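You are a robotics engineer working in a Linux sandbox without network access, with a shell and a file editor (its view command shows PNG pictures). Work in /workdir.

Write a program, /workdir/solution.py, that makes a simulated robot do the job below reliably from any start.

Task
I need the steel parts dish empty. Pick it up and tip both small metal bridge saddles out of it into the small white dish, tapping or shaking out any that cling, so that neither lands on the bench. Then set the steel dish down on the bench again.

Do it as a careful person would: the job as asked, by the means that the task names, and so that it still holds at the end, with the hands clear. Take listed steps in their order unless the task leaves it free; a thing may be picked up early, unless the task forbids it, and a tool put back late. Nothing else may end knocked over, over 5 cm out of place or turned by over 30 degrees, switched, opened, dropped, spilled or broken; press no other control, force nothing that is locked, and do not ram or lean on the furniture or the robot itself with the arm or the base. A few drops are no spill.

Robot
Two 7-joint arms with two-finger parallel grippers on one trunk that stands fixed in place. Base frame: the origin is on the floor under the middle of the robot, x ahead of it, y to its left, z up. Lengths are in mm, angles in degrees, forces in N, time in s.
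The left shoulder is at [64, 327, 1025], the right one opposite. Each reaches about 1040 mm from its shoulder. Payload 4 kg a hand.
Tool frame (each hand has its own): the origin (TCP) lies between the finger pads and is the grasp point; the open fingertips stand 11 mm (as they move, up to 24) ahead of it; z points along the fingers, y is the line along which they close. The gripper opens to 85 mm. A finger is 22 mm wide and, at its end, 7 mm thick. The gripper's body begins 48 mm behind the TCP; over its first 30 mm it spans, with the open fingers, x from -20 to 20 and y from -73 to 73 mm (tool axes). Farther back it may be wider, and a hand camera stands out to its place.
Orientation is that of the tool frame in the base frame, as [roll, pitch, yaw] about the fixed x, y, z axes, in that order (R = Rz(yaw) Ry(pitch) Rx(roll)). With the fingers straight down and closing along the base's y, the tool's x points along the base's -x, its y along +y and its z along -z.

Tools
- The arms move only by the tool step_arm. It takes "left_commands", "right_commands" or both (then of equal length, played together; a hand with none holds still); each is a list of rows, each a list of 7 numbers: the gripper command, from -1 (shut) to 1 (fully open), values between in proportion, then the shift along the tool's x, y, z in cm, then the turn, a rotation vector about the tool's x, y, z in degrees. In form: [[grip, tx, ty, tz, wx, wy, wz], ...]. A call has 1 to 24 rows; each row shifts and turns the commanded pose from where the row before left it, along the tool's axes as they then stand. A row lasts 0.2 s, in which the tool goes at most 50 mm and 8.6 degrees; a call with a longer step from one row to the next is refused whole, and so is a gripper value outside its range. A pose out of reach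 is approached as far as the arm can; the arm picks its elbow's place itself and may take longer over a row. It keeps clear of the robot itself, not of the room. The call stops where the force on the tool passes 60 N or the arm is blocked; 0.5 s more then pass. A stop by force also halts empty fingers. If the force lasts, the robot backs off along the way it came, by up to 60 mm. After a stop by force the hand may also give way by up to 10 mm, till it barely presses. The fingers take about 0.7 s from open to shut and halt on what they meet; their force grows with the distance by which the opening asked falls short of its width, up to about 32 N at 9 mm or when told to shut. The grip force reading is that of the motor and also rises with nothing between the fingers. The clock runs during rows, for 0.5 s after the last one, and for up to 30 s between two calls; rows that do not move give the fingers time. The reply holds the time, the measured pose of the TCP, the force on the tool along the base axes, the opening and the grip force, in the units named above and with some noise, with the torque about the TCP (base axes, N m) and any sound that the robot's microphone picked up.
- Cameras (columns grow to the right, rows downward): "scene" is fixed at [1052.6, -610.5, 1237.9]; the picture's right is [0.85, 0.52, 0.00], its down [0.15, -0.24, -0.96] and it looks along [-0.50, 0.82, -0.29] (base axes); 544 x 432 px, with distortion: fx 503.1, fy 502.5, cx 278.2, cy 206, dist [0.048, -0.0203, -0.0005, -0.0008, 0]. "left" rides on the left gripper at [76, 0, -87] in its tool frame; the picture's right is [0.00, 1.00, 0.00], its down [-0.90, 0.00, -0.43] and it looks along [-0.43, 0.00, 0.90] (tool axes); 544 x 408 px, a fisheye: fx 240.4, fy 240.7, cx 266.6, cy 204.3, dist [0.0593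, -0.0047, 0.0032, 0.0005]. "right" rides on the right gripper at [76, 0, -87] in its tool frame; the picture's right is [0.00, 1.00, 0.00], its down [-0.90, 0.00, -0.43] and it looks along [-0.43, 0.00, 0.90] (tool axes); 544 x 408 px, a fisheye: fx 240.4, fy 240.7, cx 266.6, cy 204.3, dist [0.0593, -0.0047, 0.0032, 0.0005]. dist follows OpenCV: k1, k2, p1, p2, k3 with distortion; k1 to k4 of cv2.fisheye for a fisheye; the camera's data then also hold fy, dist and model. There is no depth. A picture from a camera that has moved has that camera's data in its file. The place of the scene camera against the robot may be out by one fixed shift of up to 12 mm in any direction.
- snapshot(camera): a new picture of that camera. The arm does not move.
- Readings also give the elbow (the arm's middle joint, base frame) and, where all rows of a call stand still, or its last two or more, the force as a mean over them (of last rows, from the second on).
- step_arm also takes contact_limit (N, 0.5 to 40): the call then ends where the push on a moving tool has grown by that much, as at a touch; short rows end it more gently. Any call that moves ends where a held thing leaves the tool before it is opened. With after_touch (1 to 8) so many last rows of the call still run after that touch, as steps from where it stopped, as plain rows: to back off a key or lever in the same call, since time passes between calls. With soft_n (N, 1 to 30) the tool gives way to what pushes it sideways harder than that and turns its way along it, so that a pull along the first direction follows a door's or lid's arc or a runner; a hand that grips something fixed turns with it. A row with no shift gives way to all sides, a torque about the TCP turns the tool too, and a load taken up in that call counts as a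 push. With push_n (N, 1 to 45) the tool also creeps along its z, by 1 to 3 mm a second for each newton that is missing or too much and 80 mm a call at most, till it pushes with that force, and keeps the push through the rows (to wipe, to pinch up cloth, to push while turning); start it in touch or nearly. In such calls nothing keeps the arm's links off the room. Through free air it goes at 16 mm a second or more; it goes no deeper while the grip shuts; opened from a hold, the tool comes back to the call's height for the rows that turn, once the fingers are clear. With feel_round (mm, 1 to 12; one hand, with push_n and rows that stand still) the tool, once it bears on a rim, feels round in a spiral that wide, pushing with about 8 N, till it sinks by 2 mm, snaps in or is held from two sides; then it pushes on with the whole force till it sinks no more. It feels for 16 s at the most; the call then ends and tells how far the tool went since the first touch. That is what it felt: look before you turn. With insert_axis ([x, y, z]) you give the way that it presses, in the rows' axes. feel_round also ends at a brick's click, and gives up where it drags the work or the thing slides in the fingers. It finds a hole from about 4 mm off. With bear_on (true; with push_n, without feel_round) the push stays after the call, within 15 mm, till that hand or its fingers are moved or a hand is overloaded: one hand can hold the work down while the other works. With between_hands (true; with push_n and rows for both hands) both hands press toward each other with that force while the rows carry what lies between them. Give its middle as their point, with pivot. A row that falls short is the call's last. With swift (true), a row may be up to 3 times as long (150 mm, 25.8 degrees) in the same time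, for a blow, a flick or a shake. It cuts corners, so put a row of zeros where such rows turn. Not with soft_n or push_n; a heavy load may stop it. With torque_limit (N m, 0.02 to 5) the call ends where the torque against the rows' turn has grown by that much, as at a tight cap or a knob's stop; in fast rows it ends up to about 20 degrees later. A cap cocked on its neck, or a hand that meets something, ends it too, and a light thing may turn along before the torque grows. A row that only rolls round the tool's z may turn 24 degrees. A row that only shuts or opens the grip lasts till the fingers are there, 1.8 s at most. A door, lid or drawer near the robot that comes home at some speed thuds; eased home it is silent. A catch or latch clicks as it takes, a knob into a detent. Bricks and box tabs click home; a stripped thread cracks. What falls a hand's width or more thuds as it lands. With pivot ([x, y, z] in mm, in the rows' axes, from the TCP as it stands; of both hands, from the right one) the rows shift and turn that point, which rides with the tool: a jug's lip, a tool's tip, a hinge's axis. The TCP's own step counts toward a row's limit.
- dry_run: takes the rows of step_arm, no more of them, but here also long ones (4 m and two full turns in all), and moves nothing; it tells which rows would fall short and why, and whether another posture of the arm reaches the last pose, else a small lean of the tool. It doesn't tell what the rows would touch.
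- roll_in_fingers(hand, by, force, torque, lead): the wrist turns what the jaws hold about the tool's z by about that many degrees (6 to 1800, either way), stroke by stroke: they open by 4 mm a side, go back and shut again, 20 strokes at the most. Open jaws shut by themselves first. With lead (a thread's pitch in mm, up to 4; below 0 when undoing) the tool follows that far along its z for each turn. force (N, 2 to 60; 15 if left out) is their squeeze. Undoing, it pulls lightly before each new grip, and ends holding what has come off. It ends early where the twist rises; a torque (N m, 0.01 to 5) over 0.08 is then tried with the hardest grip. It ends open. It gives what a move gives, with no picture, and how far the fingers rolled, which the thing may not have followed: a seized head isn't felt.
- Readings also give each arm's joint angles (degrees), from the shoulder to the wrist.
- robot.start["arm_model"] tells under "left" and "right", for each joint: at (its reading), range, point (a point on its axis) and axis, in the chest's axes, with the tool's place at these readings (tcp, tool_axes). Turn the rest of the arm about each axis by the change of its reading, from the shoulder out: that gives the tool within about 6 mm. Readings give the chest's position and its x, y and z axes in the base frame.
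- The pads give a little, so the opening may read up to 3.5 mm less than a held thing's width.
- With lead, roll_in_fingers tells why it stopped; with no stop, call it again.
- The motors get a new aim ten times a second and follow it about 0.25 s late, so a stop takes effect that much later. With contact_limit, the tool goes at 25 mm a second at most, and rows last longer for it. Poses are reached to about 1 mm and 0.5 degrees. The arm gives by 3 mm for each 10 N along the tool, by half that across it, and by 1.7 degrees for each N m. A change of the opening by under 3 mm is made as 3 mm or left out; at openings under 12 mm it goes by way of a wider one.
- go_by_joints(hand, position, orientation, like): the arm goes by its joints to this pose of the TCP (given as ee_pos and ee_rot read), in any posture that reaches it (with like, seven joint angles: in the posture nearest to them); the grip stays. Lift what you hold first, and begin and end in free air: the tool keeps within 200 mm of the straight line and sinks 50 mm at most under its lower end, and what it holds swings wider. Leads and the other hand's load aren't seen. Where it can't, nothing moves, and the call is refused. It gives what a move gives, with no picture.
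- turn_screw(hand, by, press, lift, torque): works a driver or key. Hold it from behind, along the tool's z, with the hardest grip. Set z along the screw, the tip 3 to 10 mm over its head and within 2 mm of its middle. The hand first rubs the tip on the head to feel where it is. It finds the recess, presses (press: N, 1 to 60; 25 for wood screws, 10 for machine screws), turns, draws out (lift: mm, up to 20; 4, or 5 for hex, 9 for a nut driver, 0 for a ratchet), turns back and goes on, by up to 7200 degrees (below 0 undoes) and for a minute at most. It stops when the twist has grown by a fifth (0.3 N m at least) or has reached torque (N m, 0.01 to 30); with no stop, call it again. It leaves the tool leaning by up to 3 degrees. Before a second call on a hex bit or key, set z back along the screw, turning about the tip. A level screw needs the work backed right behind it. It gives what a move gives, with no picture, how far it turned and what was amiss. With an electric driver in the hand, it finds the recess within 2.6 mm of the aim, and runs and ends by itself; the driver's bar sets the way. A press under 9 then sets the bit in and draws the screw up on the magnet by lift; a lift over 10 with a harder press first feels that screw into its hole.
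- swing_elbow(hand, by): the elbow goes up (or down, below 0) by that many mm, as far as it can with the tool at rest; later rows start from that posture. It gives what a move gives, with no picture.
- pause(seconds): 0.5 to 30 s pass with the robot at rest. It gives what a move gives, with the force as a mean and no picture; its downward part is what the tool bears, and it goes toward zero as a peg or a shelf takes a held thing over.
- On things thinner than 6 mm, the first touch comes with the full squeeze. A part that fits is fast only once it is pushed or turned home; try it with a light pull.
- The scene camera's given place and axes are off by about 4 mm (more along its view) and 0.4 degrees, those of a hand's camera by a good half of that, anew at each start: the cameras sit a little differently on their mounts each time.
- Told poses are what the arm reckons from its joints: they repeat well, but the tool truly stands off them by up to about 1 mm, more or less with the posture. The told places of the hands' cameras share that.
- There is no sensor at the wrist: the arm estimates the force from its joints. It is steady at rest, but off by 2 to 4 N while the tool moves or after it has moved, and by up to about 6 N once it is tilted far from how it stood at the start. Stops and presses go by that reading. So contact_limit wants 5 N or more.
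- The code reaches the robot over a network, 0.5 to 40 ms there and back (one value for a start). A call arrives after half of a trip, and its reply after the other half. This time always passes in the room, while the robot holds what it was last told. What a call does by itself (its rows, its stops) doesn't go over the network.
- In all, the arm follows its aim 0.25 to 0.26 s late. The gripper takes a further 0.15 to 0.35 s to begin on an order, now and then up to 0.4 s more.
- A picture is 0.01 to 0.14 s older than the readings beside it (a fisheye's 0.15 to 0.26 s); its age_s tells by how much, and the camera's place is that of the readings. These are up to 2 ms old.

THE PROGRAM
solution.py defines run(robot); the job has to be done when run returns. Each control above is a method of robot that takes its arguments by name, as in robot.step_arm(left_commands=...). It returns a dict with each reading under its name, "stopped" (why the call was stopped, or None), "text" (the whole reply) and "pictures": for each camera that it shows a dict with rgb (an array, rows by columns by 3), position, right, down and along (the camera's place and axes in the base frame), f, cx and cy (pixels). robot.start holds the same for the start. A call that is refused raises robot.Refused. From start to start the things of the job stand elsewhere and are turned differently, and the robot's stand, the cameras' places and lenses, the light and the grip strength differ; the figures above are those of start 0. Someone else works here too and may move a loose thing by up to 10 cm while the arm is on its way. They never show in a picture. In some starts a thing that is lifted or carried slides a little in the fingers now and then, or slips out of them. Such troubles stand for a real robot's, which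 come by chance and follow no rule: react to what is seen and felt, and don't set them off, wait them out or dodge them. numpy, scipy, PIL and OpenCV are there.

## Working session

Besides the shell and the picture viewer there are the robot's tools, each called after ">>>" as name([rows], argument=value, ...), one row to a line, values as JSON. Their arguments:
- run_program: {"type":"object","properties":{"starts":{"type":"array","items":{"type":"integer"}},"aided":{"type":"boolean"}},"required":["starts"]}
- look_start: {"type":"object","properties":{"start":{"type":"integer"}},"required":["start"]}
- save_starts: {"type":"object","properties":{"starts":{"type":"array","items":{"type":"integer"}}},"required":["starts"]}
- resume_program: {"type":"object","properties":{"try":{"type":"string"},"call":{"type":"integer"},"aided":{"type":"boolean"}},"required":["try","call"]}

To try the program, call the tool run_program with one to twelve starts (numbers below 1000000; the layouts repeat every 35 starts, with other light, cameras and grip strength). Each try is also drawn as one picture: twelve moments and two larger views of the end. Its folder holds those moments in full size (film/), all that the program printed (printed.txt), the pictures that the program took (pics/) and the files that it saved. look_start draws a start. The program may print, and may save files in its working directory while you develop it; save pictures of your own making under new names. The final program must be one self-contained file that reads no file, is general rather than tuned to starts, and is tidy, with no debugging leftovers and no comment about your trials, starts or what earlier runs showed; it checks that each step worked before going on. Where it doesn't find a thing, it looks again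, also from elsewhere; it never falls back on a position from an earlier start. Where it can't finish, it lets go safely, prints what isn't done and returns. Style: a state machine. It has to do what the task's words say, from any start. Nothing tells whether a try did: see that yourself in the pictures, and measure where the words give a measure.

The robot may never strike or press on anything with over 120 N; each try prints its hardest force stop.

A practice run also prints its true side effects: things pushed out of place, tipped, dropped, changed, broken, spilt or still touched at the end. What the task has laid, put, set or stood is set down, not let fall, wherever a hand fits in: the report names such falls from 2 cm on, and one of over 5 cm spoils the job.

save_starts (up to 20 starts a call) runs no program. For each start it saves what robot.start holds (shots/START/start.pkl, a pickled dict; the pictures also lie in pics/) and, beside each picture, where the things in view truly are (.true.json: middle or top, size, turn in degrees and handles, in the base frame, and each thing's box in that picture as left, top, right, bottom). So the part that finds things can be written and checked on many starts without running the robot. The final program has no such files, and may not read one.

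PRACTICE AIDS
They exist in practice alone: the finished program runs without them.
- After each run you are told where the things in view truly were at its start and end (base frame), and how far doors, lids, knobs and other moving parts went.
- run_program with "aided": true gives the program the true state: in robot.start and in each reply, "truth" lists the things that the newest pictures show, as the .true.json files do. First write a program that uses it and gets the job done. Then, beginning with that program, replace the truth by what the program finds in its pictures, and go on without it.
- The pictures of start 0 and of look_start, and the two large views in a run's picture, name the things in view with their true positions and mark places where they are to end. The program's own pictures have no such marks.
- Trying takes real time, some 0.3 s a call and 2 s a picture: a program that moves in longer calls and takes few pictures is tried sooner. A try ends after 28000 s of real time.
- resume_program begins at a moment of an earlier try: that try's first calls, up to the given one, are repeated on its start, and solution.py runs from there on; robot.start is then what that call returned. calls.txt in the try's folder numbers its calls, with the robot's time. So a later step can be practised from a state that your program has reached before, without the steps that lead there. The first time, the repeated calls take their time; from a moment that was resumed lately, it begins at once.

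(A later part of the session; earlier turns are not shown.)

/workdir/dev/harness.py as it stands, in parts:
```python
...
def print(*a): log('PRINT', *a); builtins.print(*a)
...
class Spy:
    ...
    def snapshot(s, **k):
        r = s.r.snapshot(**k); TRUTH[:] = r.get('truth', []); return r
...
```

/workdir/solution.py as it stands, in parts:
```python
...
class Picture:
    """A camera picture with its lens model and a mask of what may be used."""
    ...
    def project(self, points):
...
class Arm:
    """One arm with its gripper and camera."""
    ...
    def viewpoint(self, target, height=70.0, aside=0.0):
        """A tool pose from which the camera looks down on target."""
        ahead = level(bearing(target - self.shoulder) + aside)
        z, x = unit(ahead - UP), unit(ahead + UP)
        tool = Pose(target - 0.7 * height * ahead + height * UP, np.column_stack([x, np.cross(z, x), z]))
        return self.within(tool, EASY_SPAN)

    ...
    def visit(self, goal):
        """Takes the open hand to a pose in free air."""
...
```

View /workdir/dev/nc2.png

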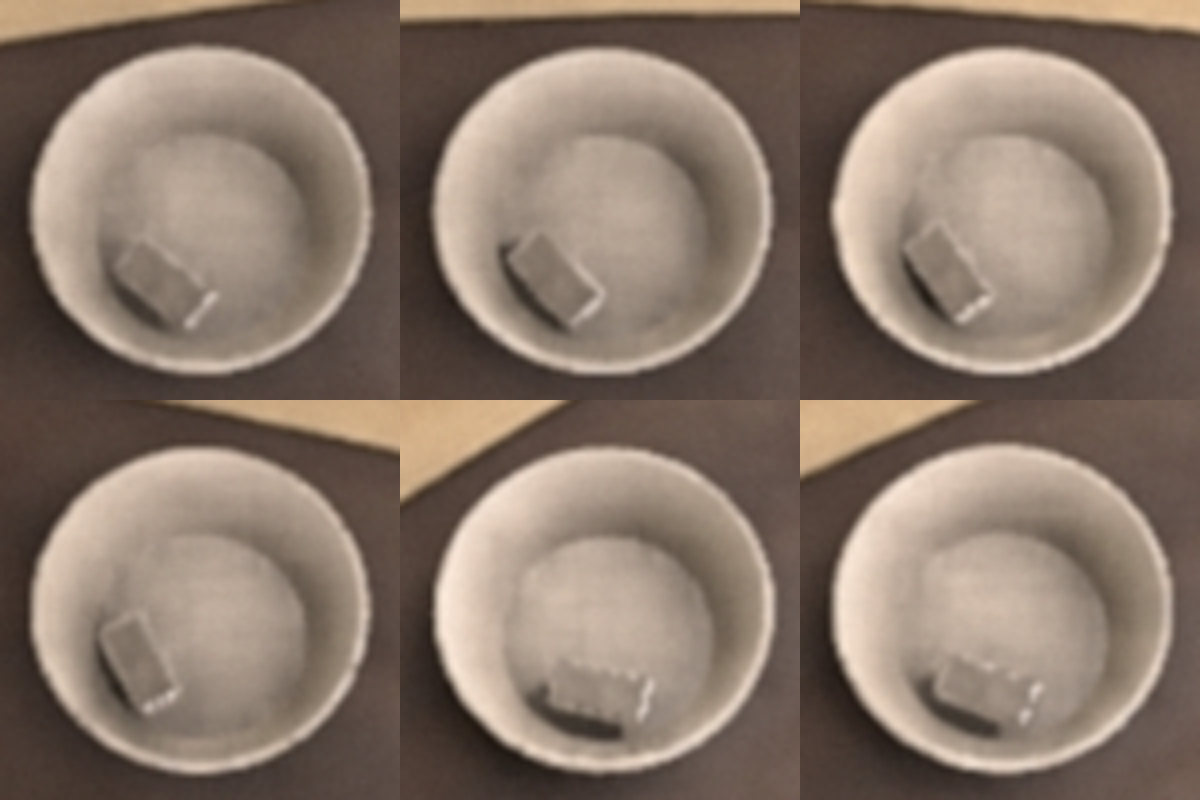

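View /workdir/runs/041_start5012/film.png

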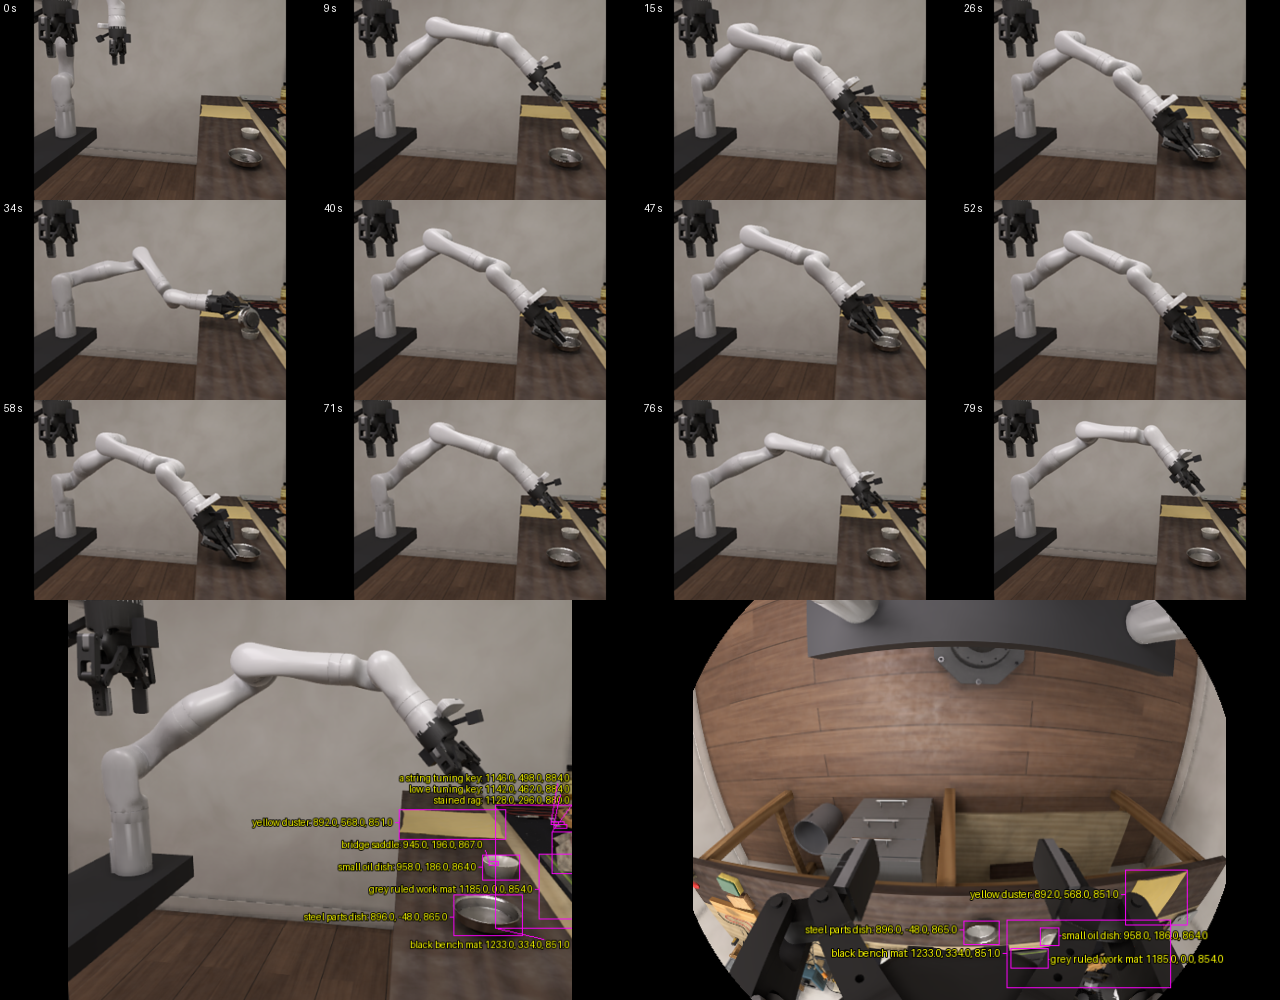

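```bash
cd /workdir; tail -2 runs/041_start5012/calls.txt; cat src/*.py > solution.py; cat >> solution.py <<'EOF'


def run(robot):
    arm = Arm(robot, "left"); arm.resting = False
    for k, t in enumerate([(980, 90, 878), (980, 40, 878)]):
        arm.visit(arm.viewpoint(np.array(t, float), 60))
        r = robot.snapshot(camera="left"); d = r["pictures"]["left"]; p = Picture(d)
        u, v = np.round(p.project([958, 186, 868])).astype(int)
        cv2.imwrite(f"slant{k}.png", cv2.resize(np.asarray(d["rgb"])[v-50:v+50, u-50:u+50, ::-1], None, fx=5, fy=5, interpolation=cv2.INTER_CUBIC))
        print(np.round(p.origin), [t["centre"] for t in r.get("truth", []) if "saddle" in t["name"]])
EOF
```

```text
64 77.6 s snapshot
65 78.8 s step_arm
```

>>> resume_program(try="041_start5012", call=65, aided=true)

```text
start 5012: the program ran to its end; ended at 82 s after 4 calls; force stops 0; side effects: none; picture: runs/042_start5012/film.png
truly, at the start (base frame, mm): steel parts dish middle [900.0, -50.0, 865.0], turned -90.0 degrees; small oil dish middle [958.0, 186.0, 864.0], turned -104.0 degrees; bridge saddle middle [900.0, -65.0, 867.0], turned -90.0 degrees; bridge saddle middle [900.0, -35.0, 867.0], turned -90.0 degrees
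truly, at the end (base frame, mm): steel parts dish middle [896.0, -48.0, 865.0], turned -87.0 degrees; small oil dish middle [958.0, 186.0, 864.0], turned -105.0 degrees; bridge saddle middle [948.0, 196.0, 859.0], turned -48.0 degrees; bridge saddle middle [945.0, 196.0, 867.0], turned 132.0 degrees; truss rod wrench middle [1136.0, 144.0, 858.0], turned -90.0 degrees; grey ruled work mat middle [1185.0, 0.0, 854.0], turned -90.0 degrees; stained rag middle [1128.0, 296.0, 880.0], its own corners [[1111.0, 387.0, 854.0], [1077.0, 216.0, 855.0], [1150.0, 207.0, 857.0], [1178.0, 356.0, 853.0]], 71% lying open; neck screw middle [1180.0, 242.0, 858.0], turned -59.0 degrees; felt polishing wheel middle [1217.0, 185.0, 867.0], turned to -0.0 degrees (shut 0.0, open 360.0); shim packet middle [1245.0, 34.0, 858.0], turned -70.0 degrees; neck rest middle [1200.0, 252.0, 877.0], turned -90.0 degrees; electric guitar middle [1202.0, 90.0, 885.0], turned -90.0 degrees; long blue microfibre cloth middle [1290.0, 156.0, 869.0]; small oil bottle middle [1269.0, 242.0, 878.0], turned -90.0 degrees; low e string end middle [1139.0, -276.0, 905.0]; a string end middle [1141.0, -277.0, 905.0]
truly, parts that move: low e tuning key turns from 0 (shut) to 360 (open) degrees: 0 at the start, 0 to 0 on the way, 0 at the end; a string tuning key turns from 0 (shut) to 360 (open) degrees: 0 at the start, 0 to 0 on the way, 0 at the end; d string tuning key turns from 0 (shut) to 360 (open) degrees: 0 at the start, 0 to 0 on the way, 0 at the end; fan rotor turns from 0 (shut) to 360 (open) degrees: -0 at the start, -0 to -0 on the way, -0 at the end; fan head turns from -20 (shut) to 20 (open) degrees: 0 at the start, 0 to 0 on the way, 0 at the end; felt polishing wheel turns from 0 (shut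) to 360 (open) degrees: -0 at the start, -0 to -0 on the way, -0 at the end
[ 917.  106. 1055.] [[948.0, 196.0, 859.0], [945.0, 196.0, 867.0]]
[ 903.   64. 1054.] [[948.0, 196.0, 859.0], [945.0, 196.0, 867.0]]
```

```bash
cd /workdir; cat src/*.py > solution.py; md5sum solution.py dev/solution_041.py
```

```text
4fdbfc6b974e24c50fcea8df726c1aa5  solution.py
4fdbfc6b974e24c50fcea8df726c1aa5  dev/solution_041.py
```

>>> run_program(starts=[5017,5018,5019,5020,5021,5022,5023,5024,5025,5026,5027,5028])

```text
start 5017: the program ran to its end; ended at 100 s after 82 calls; force stops 0; side effects: none; picture: runs/043_start5017/film.png
truly, at the start (base frame, mm): steel parts dish middle [900.0, -100.0, 865.0], turned -90.0 degrees; small oil dish middle [840.0, 180.0, 864.0], turned 82.0 degrees; bridge saddle middle [900.0, -115.0, 867.0], turned -90.0 degrees; bridge saddle middle [900.0, -85.0, 867.0], turned -90.0 degrees
truly, at the end (base frame, mm): steel parts dish middle [894.0, -100.0, 865.0], turned -45.0 degrees; small oil dish middle [840.0, 180.0, 864.0], turned 82.0 degrees; bridge saddle middle [849.0, 199.0, 864.0], turned -66.0 degrees; bridge saddle middle [828.0, 187.0, 857.0], turned 169.0 degrees; stained rag middle [1128.0, 246.0, 880.0], its own corners [[1111.0, 338.0, 854.0], [1077.0, 166.0, 855.0], [1150.0, 157.0, 857.0], [1178.0, 306.0, 853.0]], 71% lying open; maple offcut middle [1138.0, 254.0, 880.0], turned -100.0 degrees; truss rod wrench middle [1136.0, 94.0, 858.0], turned -90.0 degrees; yellow duster middle [892.0, 518.0, 851.0], its own corners [[758.0, 655.0, 851.0], [754.0, 395.0, 851.0], [1017.0, 388.0, 851.0], [1021.0, 648.0, 851.0]], 100% lying open; neck rest middle [1200.0, 202.0, 877.0], turned -90.0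 degrees; low e tuning key middle [1142.0, 412.0, 884.0], turned to 0.0 degrees (shut 0.0, open 360.0)
truly, parts that move: low e tuning key turns from 0 (shut) to 360 (open) degrees: 0 at the start, 0 to 0 on the way, 0 at the end; felt polishing wheel turns from 0 (shut) to 360 (open) degrees: -0 at the start, -0 to -0 on the way, -0 at the end; a string tuning key turns from 0 (shut) to 360 (open) degrees: 0 at the start, 0 to 0 on the way, 0 at the end; d string tuning key turns from 0 (shut) to 360 (open) degrees: 0 at the start, 0 to 0 on the way, 0 at the end
Trouble in LEVEL: stopped in row 11 (left hand): the held thing left the tool; the commanded pose is now the measured one
The steel dish has slid in the fingers; setting it down for a new grip.
Done: the steel dish stands empty and both saddles are seen in the white dish.

start 5018: the program ran to its end; ended at 57 s after 42 calls; force stops 0; side effects: none; picture: runs/043_start5018/film.png
truly, at the start (base frame, mm): steel parts dish middle [800.0, -100.0, 865.0], turned -90.0 degrees; small oil dish middle [880.0, 152.0, 864.0], turned 2.0 degrees; bridge saddle middle [800.0, -115.0, 867.0], turned -90.0 degrees; bridge saddle middle [800.0, -85.0, 867.0], turned -90.0 degrees
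truly, at the end (base frame, mm): steel parts dish middle [799.0, -99.0, 865.0], turned -87.0 degrees; small oil dish middle [880.0, 152.0, 864.0], turned 3.0 degrees; bridge saddle middle [872.0, 152.0, 857.0], turned -37.0 degrees; bridge saddle middle [868.0, 160.0, 861.0], turned -131.0 degrees; stained rag middle [1028.0, 246.0, 880.0], its own corners [[1011.0, 338.0, 854.0], [977.0, 166.0, 855.0], [1050.0, 157.0, 857.0], [1078.0, 306.0, 853.0]], 71% lying open; truss rod wrench middle [1036.0, 94.0, 858.0], turned -90.0 degrees; neck rest middle [1100.0, 202.0, 877.0], turned -90.0 degrees; felt polishing wheel middle [1117.0, 135.0, 867.0], turned to -0.0 degrees (shut 0.0, open 360.0); low e tuning key middle [1042.0, 412.0, 884.0], turned to 0.0 degrees (shut 0.0, open 360.0); grey ruled work mat middle [1085.0, -50.0, 854.0], turned -90.0 degrees; black bench mat middle [1133.0, 284.0, 851.0], turned -90.0 degrees; small oil bottle middle [1169.0, 192.0, 878.0], turned -90.0 degrees; white plug adapter middle [1191.0, 236.0, 907.0], turned 115.0 degrees; a string tuning key middle [1046.0, 448.0, 884.0], turned to 0.0 degrees (shut 0.0, open 360.0); cordless rotary tool middle [1196.0, 158.0, 881.0], turned 106.0 degrees; long blue microfibre cloth middle [1190.0, 106.0, 869.0]
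truly, parts that move: felt polishing wheel turns from 0 (shut) to 360 (open) degrees: -0 at the start, -0 to -0 on the way, -0 at the end; low e tuning key turns from 0 (shut) to 360 (open) degrees: 0 at the start, 0 to 0 on the way, 0 at the end; a string tuning key turns from 0 (shut) to 360 (open) degrees: 0 at the start, 0 to 0 on the way, 0 at the end
Done: the steel dish stands empty and both saddles are seen in the white dish.

start 5019: the program ran to its end; ended at 81 s after 66 calls; force stops 0; side effects: none; picture: runs/043_start5019/film.png
truly, at the start (base frame, mm): steel parts dish middle [900.0, -150.0, 865.0], turned -90.0 degrees; small oil dish middle [907.0, 167.0, 864.0], turned -112.0 degrees; bridge saddle middle [900.0, -165.0, 867.0], turned -90.0 degrees; bridge saddle middle [900.0, -135.0, 867.0], turned -90.0 degrees
truly, at the end (base frame, mm): steel parts dish middle [896.0, -149.0, 865.0], turned -65.0 degrees; small oil dish middle [907.0, 167.0, 864.0], turned -111.0 degrees; bridge saddle middle [908.0, 169.0, 857.0], turned 35.0 degrees; bridge saddle middle [894.0, 171.0, 861.0], turned 125.0 degrees; stained rag middle [1128.0, 196.0, 880.0], its own corners [[1111.0, 287.0, 854.0], [1077.0, 116.0, 855.0], [1150.0, 107.0, 857.0], [1178.0, 256.0, 853.0]], 71% lying open; maple offcut middle [1138.0, 204.0, 880.0], turned -100.0 degrees; truss rod wrench middle [1136.0, 44.0, 858.0], turned -90.0 degrees; yellow duster middle [892.0, 468.0, 851.0], its own corners [[758.0, 605.0, 851.0], [754.0, 345.0, 851.0], [1017.0, 337.0, 851.0], [1021.0, 598.0, 851.0]], 100% lying open; low e tuning key middle [1142.0, 362.0, 884.0], turned to 0.0 degrees (shut 0.0, open 360.0); neck rest middle [1200.0, 152.0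, 877.0], turned -90.0 degrees; a string tuning key middle [1146.0, 398.0, 884.0], turned to 0.0 degrees (shut 0.0, open 360.0); felt polishing wheel middle [1217.0, 85.0, 867.0], turned to -0.0 degrees (shut 0.0, open 360.0); black bench mat middle [1233.0, 234.0, 851.0], turned -90.0 degrees; d string tuning key middle [1149.0, 434.0, 884.0], turned to 0.0 degrees (shut 0.0, open 360.0); small oil bottle middle [1269.0, 142.0, 878.0], turned -90.0 degrees; white plug adapter middle [1291.0, 185.0, 907.0], turned 115.0 degrees
truly, parts that move: low e tuning key turns from 0 (shut) to 360 (open) degrees: 0 at the start, 0 to 0 on the way, 0 at the end; a string tuning key turns from 0 (shut) to 360 (open) degrees: 0 at the start, 0 to 0 on the way, 0 at the end; felt polishing wheel turns from 0 (shut) to 360 (open) degrees: -0 at the start, -0 to -0 on the way, -0 at the end; d string tuning key turns from 0 (shut) to 360 (open) degrees: 0 at the start, 0 to 0 on the way, 0 at the end
The steel dish has slid in the fingers; setting it down for a new grip.
Done: the steel dish stands empty and both saddles are seen in the white dish.

start 5020: the program ran to its end; ended at 57 s after 43 calls; force stops 0; side effects: none; picture: runs/043_start5020/film.png
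truly, at the start (base frame, mm): steel parts dish middle [900.0, -150.0, 865.0], turned -90.0 degrees; small oil dish middle [903.0, 110.0, 864.0], turned 36.0 degrees; bridge saddle middle [900.0, -165.0, 867.0], turned -90.0 degrees; bridge saddle middle [900.0, -135.0, 867.0], turned -90.0 degrees
truly, at the end (base frame, mm): steel parts dish middle [896.0, -147.0, 865.0], turned -80.0 degrees; small oil dish middle [903.0, 110.0, 864.0], turned 36.0 degrees; bridge saddle middle [911.0, 116.0, 857.0], turned -4.0 degrees; bridge saddle middle [889.0, 111.0, 857.0], turned 156.0 degrees; stained rag middle [1128.0, 196.0, 880.0], its own corners [[1111.0, 287.0, 854.0], [1077.0, 116.0, 855.0], [1150.0, 107.0, 857.0], [1178.0, 256.0, 853.0]], 71% lying open; maple offcut middle [1138.0, 204.0, 880.0], turned -100.0 degrees; truss rod wrench middle [1136.0, 44.0, 858.0], turned -90.0 degrees; neck rest middle [1200.0, 152.0, 877.0], turned -90.0 degrees; felt polishing wheel middle [1217.0, 85.0, 867.0], turned to -0.0 degrees (shut 0.0, open 360.0); yellow duster middle [892.0, 468.0, 851.0], its own corners [[758.0, 605.0, 851.0], [754.0, 345.0, 851.0], [1017.0, 337.0, 851.0], [1021.0, 598.0, 851.0]], 100% lying open; low e tuning key middle [1142.0, 362.0, 884.0], turned to 0.0 degrees (shut 0.0, open 360.0); a string tuning key middle [1146.0, 398.0, 884.0], turned to 0.0 degrees (shut 0.0, open 360.0); grey ruled work mat middle [1185.0, -100.0, 854.0], turned -90.0 degrees; black bench mat middle [1233.0, 234.0, 851.0], turned -90.0 degrees; small oil bottle middle [1269.0, 142.0, 878.0], turned -90.0 degrees
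truly, parts that move: felt polishing wheel turns from 0 (shut) to 360 (open) degrees: -0 at the start, -0 to -0 on the way, -0 at the end; low e tuning key turns from 0 (shut) to 360 (open) degrees: 0 at the start, 0 to 0 on the way, 0 at the end; a string tuning key turns from 0 (shut) to 360 (open) degrees: 0 at the start, 0 to 0 on the way, 0 at the end; d string tuning key turns from 0 (shut) to 360 (open) degrees: 0 at the start, 0 to 0 on the way, 0 at the end
Done: the steel dish stands empty and both saddles are seen in the white dish.

start 5021: the program ran to its end; ended at 114 s after 93 calls; force stops 0; side effects: none; picture: runs/043_start5021/film.png
truly, at the start (base frame, mm): steel parts dish middle [850.0, -50.0, 865.0], turned -90.0 degrees; small oil dish middle [818.0, 297.0, 864.0], turned -155.0 degrees; bridge saddle middle [850.0, -65.0, 867.0], turned -90.0 degrees; bridge saddle middle [850.0, -35.0, 867.0], turned -90.0 degrees
truly, at the end (base frame, mm): steel parts dish middle [850.0, -50.0, 865.0], turned -102.0 degrees; small oil dish middle [818.0, 297.0, 864.0], turned -155.0 degrees; bridge saddle middle [832.0, 306.0, 859.0], turned 3.0 degrees; bridge saddle middle [814.0, 308.0, 857.0], turned -128.0 degrees; yellow duster middle [842.0, 568.0, 851.0], its own corners [[708.0, 705.0, 851.0], [704.0, 445.0, 851.0], [967.0, 437.0, 851.0], [971.0, 698.0, 851.0]], 100% lying open; stained rag middle [1078.0, 296.0, 880.0], its own corners [[1061.0, 387.0, 854.0], [1027.0, 216.0, 855.0], [1100.0, 207.0, 857.0], [1128.0, 356.0, 853.0]], 71% lying open; maple offcut middle [1088.0, 304.0, 880.0], turned -100.0 degrees; truss rod wrench middle [1086.0, 144.0, 858.0], turned -90.0 degrees; low e tuning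 key middle [1092.0, 462.0, 884.0], turned to 0.0 degrees (shut 0.0, open 360.0); a string tuning key middle [1096.0, 498.0, 884.0], turned to 0.0 degrees (shut 0.0, open 360.0); neck rest middle [1150.0, 252.0, 877.0], turned -90.0 degrees; d string tuning key middle [1099.0, 534.0, 884.0], turned to 0.0 degrees (shut 0.0, open 360.0); felt polishing wheel middle [1167.0, 185.0, 867.0], turned to -0.0 degrees (shut 0.0, open 360.0)
truly, parts that move: felt polishing wheel turns from 0 (shut) to 360 (open) degrees: -0 at the start, -0 to -0 on the way, -0 at the end; low e tuning key turns from 0 (shut) to 360 (open) degrees: 0 at the start, 0 to 0 on the way, 0 at the end; a string tuning key turns from 0 (shut) to 360 (open) degrees: 0 at the start, 0 to 0 on the way, 0 at the end; d string tuning key turns from 0 (shut) to 360 (open) degrees: 0 at the start, 0 to 0 on the way, 0 at the end
The steel dish has slid in the fingers; setting it down for a new grip.
The steel dish has slid in the fingers; setting it down for a new grip.
Done: the steel dish stands empty and both saddles are seen in the white dish.

start 5022: the program ran to its end; ended at 59 s after 43 calls; force stops 0; side effects: none; picture: runs/043_start5022/film.png
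truly, at the start (base frame, mm): steel parts dish middle [850.0, -50.0, 865.0], turned -90.0 degrees; small oil dish middle [868.0, 197.0, 864.0], turned 168.0 degrees; bridge saddle middle [850.0, -65.0, 867.0], turned -90.0 degrees; bridge saddle middle [850.0, -35.0, 867.0], turned -90.0 degrees
truly, at the end (base frame, mm): steel parts dish middle [849.0, -50.0, 865.0], turned -88.0 degrees; small oil dish middle [868.0, 198.0, 864.0], turned 167.0 degrees; bridge saddle middle [879.0, 201.0, 857.0], turned -12.0 degrees; bridge saddle middle [864.0, 210.0, 857.0], turned -118.0 degrees; stained rag middle [1078.0, 296.0, 880.0], its own corners [[1061.0, 387.0, 854.0], [1027.0, 216.0, 855.0], [1100.0, 207.0, 857.0], [1128.0, 356.0, 853.0]], 71% lying open; truss rod wrench middle [1086.0, 144.0, 858.0], turned -90.0 degrees; maple offcut middle [1088.0, 304.0, 880.0], turned -100.0 degrees; neck rest middle [1150.0, 252.0, 877.0], turned -90.0 degrees; felt polishing wheel middle [1167.0, 185.0, 867.0], turned to -0.0 degrees (shut 0.0, open 360.0); low e tuning key middle [1092.0, 462.0, 884.0], turned to 0.0 degrees (shut 0.0, open 360.0); yellow duster middle [842.0, 568.0, 851.0], its own corners [[708.0, 705.0, 851.0], [704.0, 445.0, 851.0], [967.0, 437.0, 851.0], [971.0, 698.0, 851.0]], 100% lying open; grey ruled work mat middle [1135.0, 0.0, 854.0], turned -90.0 degrees; black bench mat middle [1183.0, 334.0, 851.0], turned -90.0 degrees; small oil bottle middle [1219.0, 242.0, 878.0], turned -90.0 degrees; a string tuning key middle [1096.0, 498.0, 884.0], turned to 0.0 degrees (shut 0.0, open 360.0); white plug adapter middle [1242.0, 285.0, 907.0], turned 115.0 degrees
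truly, parts that move: felt polishing wheel turns from 0 (shut) to 360 (open) degrees: -0 at the start, -0 to -0 on the way, -0 at the end; low e tuning key turns from 0 (shut) to 360 (open) degrees: 0 at the start, 0 to 0 on the way, 0 at the end; a string tuning key turns from 0 (shut) to 360 (open) degrees: 0 at the start, 0 to 0 on the way, 0 at the end; d string tuning key turns from 0 (shut) to 360 (open) degrees: 0 at the start, 0 to 0 on the way, 0 at the end
Done: the steel dish stands empty and both saddles are seen in the white dish.

start 5023: the program ran to its end; ended at 123 s after 103 calls; force stops 0; side effects: none; picture: runs/043_start5023/film.png
truly, at the start (base frame, mm): steel parts dish middle [800.0, -100.0, 865.0], turned -90.0 degrees; small oil dish middle [798.0, 129.0, 864.0], turned 156.0 degrees; bridge saddle middle [800.0, -115.0, 867.0], turned -90.0 degrees; bridge saddle middle [800.0, -85.0, 867.0], turned -90.0 degrees
truly, at the end (base frame, mm): steel parts dish middle [800.0, -101.0, 865.0], turned -29.0 degrees; small oil dish middle [716.0, 177.0, 864.0], turned 160.0 degrees; bridge saddle middle [923.0, 37.0, 853.0], turned 173.0 degrees; bridge saddle middle [711.0, 188.0, 857.0], turned -52.0 degrees; stained rag middle [1028.0, 246.0, 880.0], its own corners [[1011.0, 337.0, 854.0], [977.0, 166.0, 855.0], [1050.0, 157.0, 857.0], [1078.0, 306.0, 853.0]], 71% lying open; truss rod wrench middle [1036.0, 94.0, 858.0], turned -90.0 degrees; yellow duster middle [792.0, 518.0, 851.0], its own corners [[658.0, 655.0, 851.0], [654.0, 395.0, 851.0], [917.0, 387.0, 851.0], [921.0, 648.0, 851.0]], 100% lying open
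truly, parts that move: felt polishing wheel turns from 0 (shut) to 360 (open) degrees: -0 at the start, -0 to -0 on the way, -0 at the end; low e tuning key turns from 0 (shut) to 360 (open) degrees: 0 at the start, 0 to 0 on the way, 0 at the end; a string tuning key turns from 0 (shut) to 360 (open) degrees: 0 at the start, 0 to 0 on the way, 0 at the end
The steel dish has slid in the fingers; setting it down for a new grip.
Trouble in POUR: stopped in row 5 (right hand): the held thing left the tool; the commanded pose is now the measured one
The steel dish fell while tipped; a saddle may have been thrown out of sight.
Not confirmed: the steel dish stands empty, but only one saddle shows in the white dish.

start 5024: the program ran to its end; ended at 63 s after 48 calls; force stops 0; side effects: none; picture: runs/043_start5024/film.png
truly, at the start (base frame, mm): steel parts dish middle [850.0, -100.0, 865.0], turned -90.0 degrees; small oil dish middle [730.0, 262.0, 864.0], turned -90.0 degrees; bridge saddle middle [850.0, -115.0, 867.0], turned -90.0 degrees; bridge saddle middle [850.0, -85.0, 867.0], turned -90.0 degrees
truly, at the end (base frame, mm): steel parts dish middle [850.0, -101.0, 865.0], turned -89.0 degrees; small oil dish middle [779.0, 216.0, 864.0], turned -88.0 degrees; bridge saddle middle [774.0, 227.0, 857.0], turned 27.0 degrees; bridge saddle middle [770.0, 207.0, 857.0], turned -72.0 degrees; stained rag middle [1078.0, 246.0, 880.0], its own corners [[1061.0, 337.0, 854.0], [1027.0, 166.0, 855.0], [1100.0, 157.0, 857.0], [1128.0, 306.0, 853.0]], 71% lying open; truss rod wrench middle [1086.0, 94.0, 858.0], turned -90.0 degrees; yellow duster middle [842.0, 518.0, 851.0], its own corners [[708.0, 655.0, 851.0],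 [704.0, 395.0, 851.0], [967.0, 387.0, 851.0], [971.0, 648.0, 851.0]], 100% lying open; neck rest middle [1150.0, 202.0, 877.0], turned -90.0 degrees; low e tuning key middle [1092.0, 412.0, 884.0], turned to 0.0 degrees (shut 0.0, open 360.0)
truly, parts that move: low e tuning key turns from 0 (shut) to 360 (open) degrees: 0 at the start, 0 to 0 on the way, 0 at the end; felt polishing wheel turns from 0 (shut) to 360 (open) degrees: -0 at the start, -0 to -0 on the way, -0 at the end; a string tuning key turns from 0 (shut) to 360 (open) degrees: 0 at the start, 0 to 0 on the way, 0 at the end
Done: the steel dish stands empty and both saddles are seen in the white dish.

start 5025: the program ran to its end; ended at 55 s after 42 calls; force stops 0; side effects: none; picture: runs/043_start5025/film.png
truly, at the start (base frame, mm): steel parts dish middle [850.0, -50.0, 865.0], turned -90.0 degrees; small oil dish middle [822.0, 106.0, 864.0], turned -106.0 degrees; bridge saddle middle [850.0, -65.0, 867.0], turned -90.0 degrees; bridge saddle middle [850.0, -35.0, 867.0], turned -90.0 degrees
truly, at the end (base frame, mm): steel parts dish middle [849.0, -51.0, 865.0], turned -88.0 degrees; small oil dish middle [822.0, 106.0, 864.0], turned -106.0 degrees; bridge saddle middle [828.0, 96.0, 857.0], turned 54.0 degrees; bridge saddle middle [811.0, 111.0, 857.0], turned 11.0 degrees; truss rod wrench middle [1086.0, 144.0, 858.0], turned -90.0 degrees; stained rag middle [1078.0, 296.0, 880.0], its own corners [[1061.0, 387.0, 854.0], [1027.0, 216.0, 855.0], [1100.0, 207.0, 857.0], [1128.0, 356.0, 853.0]], 71% lying open; grey ruled work mat middle [1135.0, 0.0, 854.0], turned -90.0 degrees; felt polishing wheel middle [1167.0, 185.0, 867.0],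 turned to -0.0 degrees (shut 0.0, open 360.0); neck rest middle [1150.0, 252.0, 877.0], turned -90.0 degrees; electric guitar middle [1152.0, 90.0, 885.0], turned -90.0 degrees
truly, parts that move: felt polishing wheel turns from 0 (shut) to 360 (open) degrees: -0 at the start, -0 to -0 on the way, -0 at the end
Done: the steel dish stands empty and both saddles are seen in the white dish.

start 5026: the program ran to its end; ended at 54 s after 42 calls; force stops 0; side effects: none; picture: runs/043_start5026/film.png
truly, at the start (base frame, mm): steel parts dish middle [800.0, -50.0, 865.0], turned -90.0 degrees; small oil dish middle [691.0, 167.0, 864.0], turned 128.0 degrees; bridge saddle middle [800.0, -65.0, 867.0], turned -90.0 degrees; bridge saddle middle [800.0, -35.0, 867.0], turned -90.0 degrees
truly, at the end (base frame, mm): steel parts dish middle [800.0, -54.0, 865.0], turned -86.0 degrees; small oil dish middle [691.0, 167.0, 864.0], turned 128.0 degrees; bridge saddle middle [691.0, 155.0, 857.0], turned 150.0 degrees; bridge saddle middle [677.0, 178.0, 859.0], turned 26.0 degrees; truss rod wrench middle [1036.0, 144.0, 858.0], turned -90.0 degrees; stained rag middle [1028.0, 296.0, 880.0], its own corners [[1011.0, 387.0, 854.0], [977.0, 216.0, 855.0], [1050.0, 207.0, 857.0], [1078.0, 356.0, 853.0]], 71% lying open
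truly, parts that move: felt polishing wheel turns from 0 (shut) to 360 (open) degrees: -0 at the start, -0 to -0 on the way, -0 at the end
Done: the steel dish stands empty and both saddles are seen in the white dish.

start 5027: the program ran to its end; ended at 57 s after 44 calls; force stops 0; side effects: none; picture: runs/043_start5027/film.png
truly, at the start (base frame, mm): steel parts dish middle [850.0, -100.0, 865.0], turned -90.0 degrees; small oil dish middle [816.0, 154.0, 864.0], turned 107.0 degrees; bridge saddle middle [850.0, -115.0, 867.0], turned -90.0 degrees; bridge saddle middle [850.0, -85.0, 867.0], turned -90.0 degrees
truly, at the end (base frame, mm): steel parts dish middle [849.0, -100.0, 865.0], turned -90.0 degrees; small oil dish middle [816.0, 154.0, 864.0], turned 107.0 degrees; bridge saddle middle [809.0, 166.0, 857.0], turned -56.0 degrees; bridge saddle middle [815.0, 149.0, 859.0], turned 153.0 degrees; stained rag middle [1078.0, 246.0, 880.0], its own corners [[1061.0, 337.0, 854.0], [1027.0, 166.0, 855.0], [1100.0, 157.0, 857.0], [1128.0, 306.0, 853.0]], 71% lying open; truss rod wrench middle [1086.0, 94.0, 858.0], turned -90.0 degrees; maple offcut middle [1088.0, 254.0, 880.0], turned -100.0 degrees; yellow duster middle [842.0, 518.0, 851.0], its own corners [[708.0, 655.0, 851.0], [704.0, 395.0, 851.0], [967.0, 387.0, 851.0], [971.0, 648.0, 851.0]], 100% lying open; neck rest middle [1150.0, 202.0, 877.0], turned -90.0 degrees; felt polishing wheel middle [1167.0, 135.0, 867.0], turned to -0.0 degrees (shut 0.0, open 360.0); low e tuning key middle [1092.0, 412.0, 884.0], turned to 0.0 degrees (shut 0.0, open 360.0)
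truly, parts that move: low e tuning key turns from 0 (shut) to 360 (open) degrees: 0 at the start, 0 to 0 on the way, 0 at the end; a string tuning key turns from 0 (shut) to 360 (open) degrees: 0 at the start, 0 to 0 on the way, 0 at the end; felt polishing wheel turns from 0 (shut) to 360 (open) degrees: -0 at the start, -0 to -0 on the way, -0 at the end; d string tuning key turns from 0 (shut) to 360 (open) degrees: 0 at the start, 0 to 0 on the way, 0 at the end
Done: the steel dish stands empty and both saddles are seen in the white dish.

start 5028: the program ran to its end; ended at 56 s after 42 calls; force stops 0; side effects: none; picture: runs/043_start5028/film.png
truly, at the start (base frame, mm): steel parts dish middle [800.0, -100.0, 865.0], turned -90.0 degrees; small oil dish middle [829.0, 67.0, 864.0], turned -153.0 degrees; bridge saddle middle [800.0, -115.0, 867.0], turned -90.0 degrees; bridge saddle middle [800.0, -85.0, 867.0], turned -90.0 degrees
truly, at the end (base frame, mm): steel parts dish middle [799.0, -103.0, 865.0], turned -90.0 degrees; small oil dish middle [829.0, 67.0, 864.0], turned -153.0 degrees; bridge saddle middle [837.0, 64.0, 857.0], turned 135.0 degrees; bridge saddle middle [815.0, 69.0, 857.0], turned -15.0 degrees; truss rod wrench middle [1036.0, 94.0, 858.0], turned -90.0 degrees; stained rag middle [1028.0, 246.0, 880.0], its own corners [[1011.0, 338.0, 854.0], [977.0, 166.0, 855.0], [1050.0, 157.0, 857.0], [1078.0, 306.0, 853.0]], 71% lying open; grey ruled work mat middle [1085.0, -50.0, 854.0], turned -90.0 degrees; felt polishing wheel middle [1117.0, 135.0, 867.0], turned to -0.0 degrees (shut 0.0, open 360.0); neck rest middle [1100.0, 202.0, 877.0], turned -90.0 degrees; electric guitar middle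 [1102.0, 41.0, 885.0], turned -90.0 degrees; black key case middle [1173.0, 46.0, 859.0], turned -82.0 degrees; long blue microfibre cloth middle [1190.0, 106.0, 869.0]; small oil bottle middle [1169.0, 192.0, 878.0], turned -90.0 degrees; cordless rotary tool middle [1196.0, 158.0, 881.0], turned 106.0 degrees
truly, parts that move: felt polishing wheel turns from 0 (shut) to 360 (open) degrees: -0 at the start, -0 to -0 on the way, -0 at the end; low e tuning key turns from 0 (shut) to 360 (open) degrees: 0 at the start, 0 to 0 on the way, 0 at the end
Done: the steel dish stands empty and both saddles are seen in the white dish.
```

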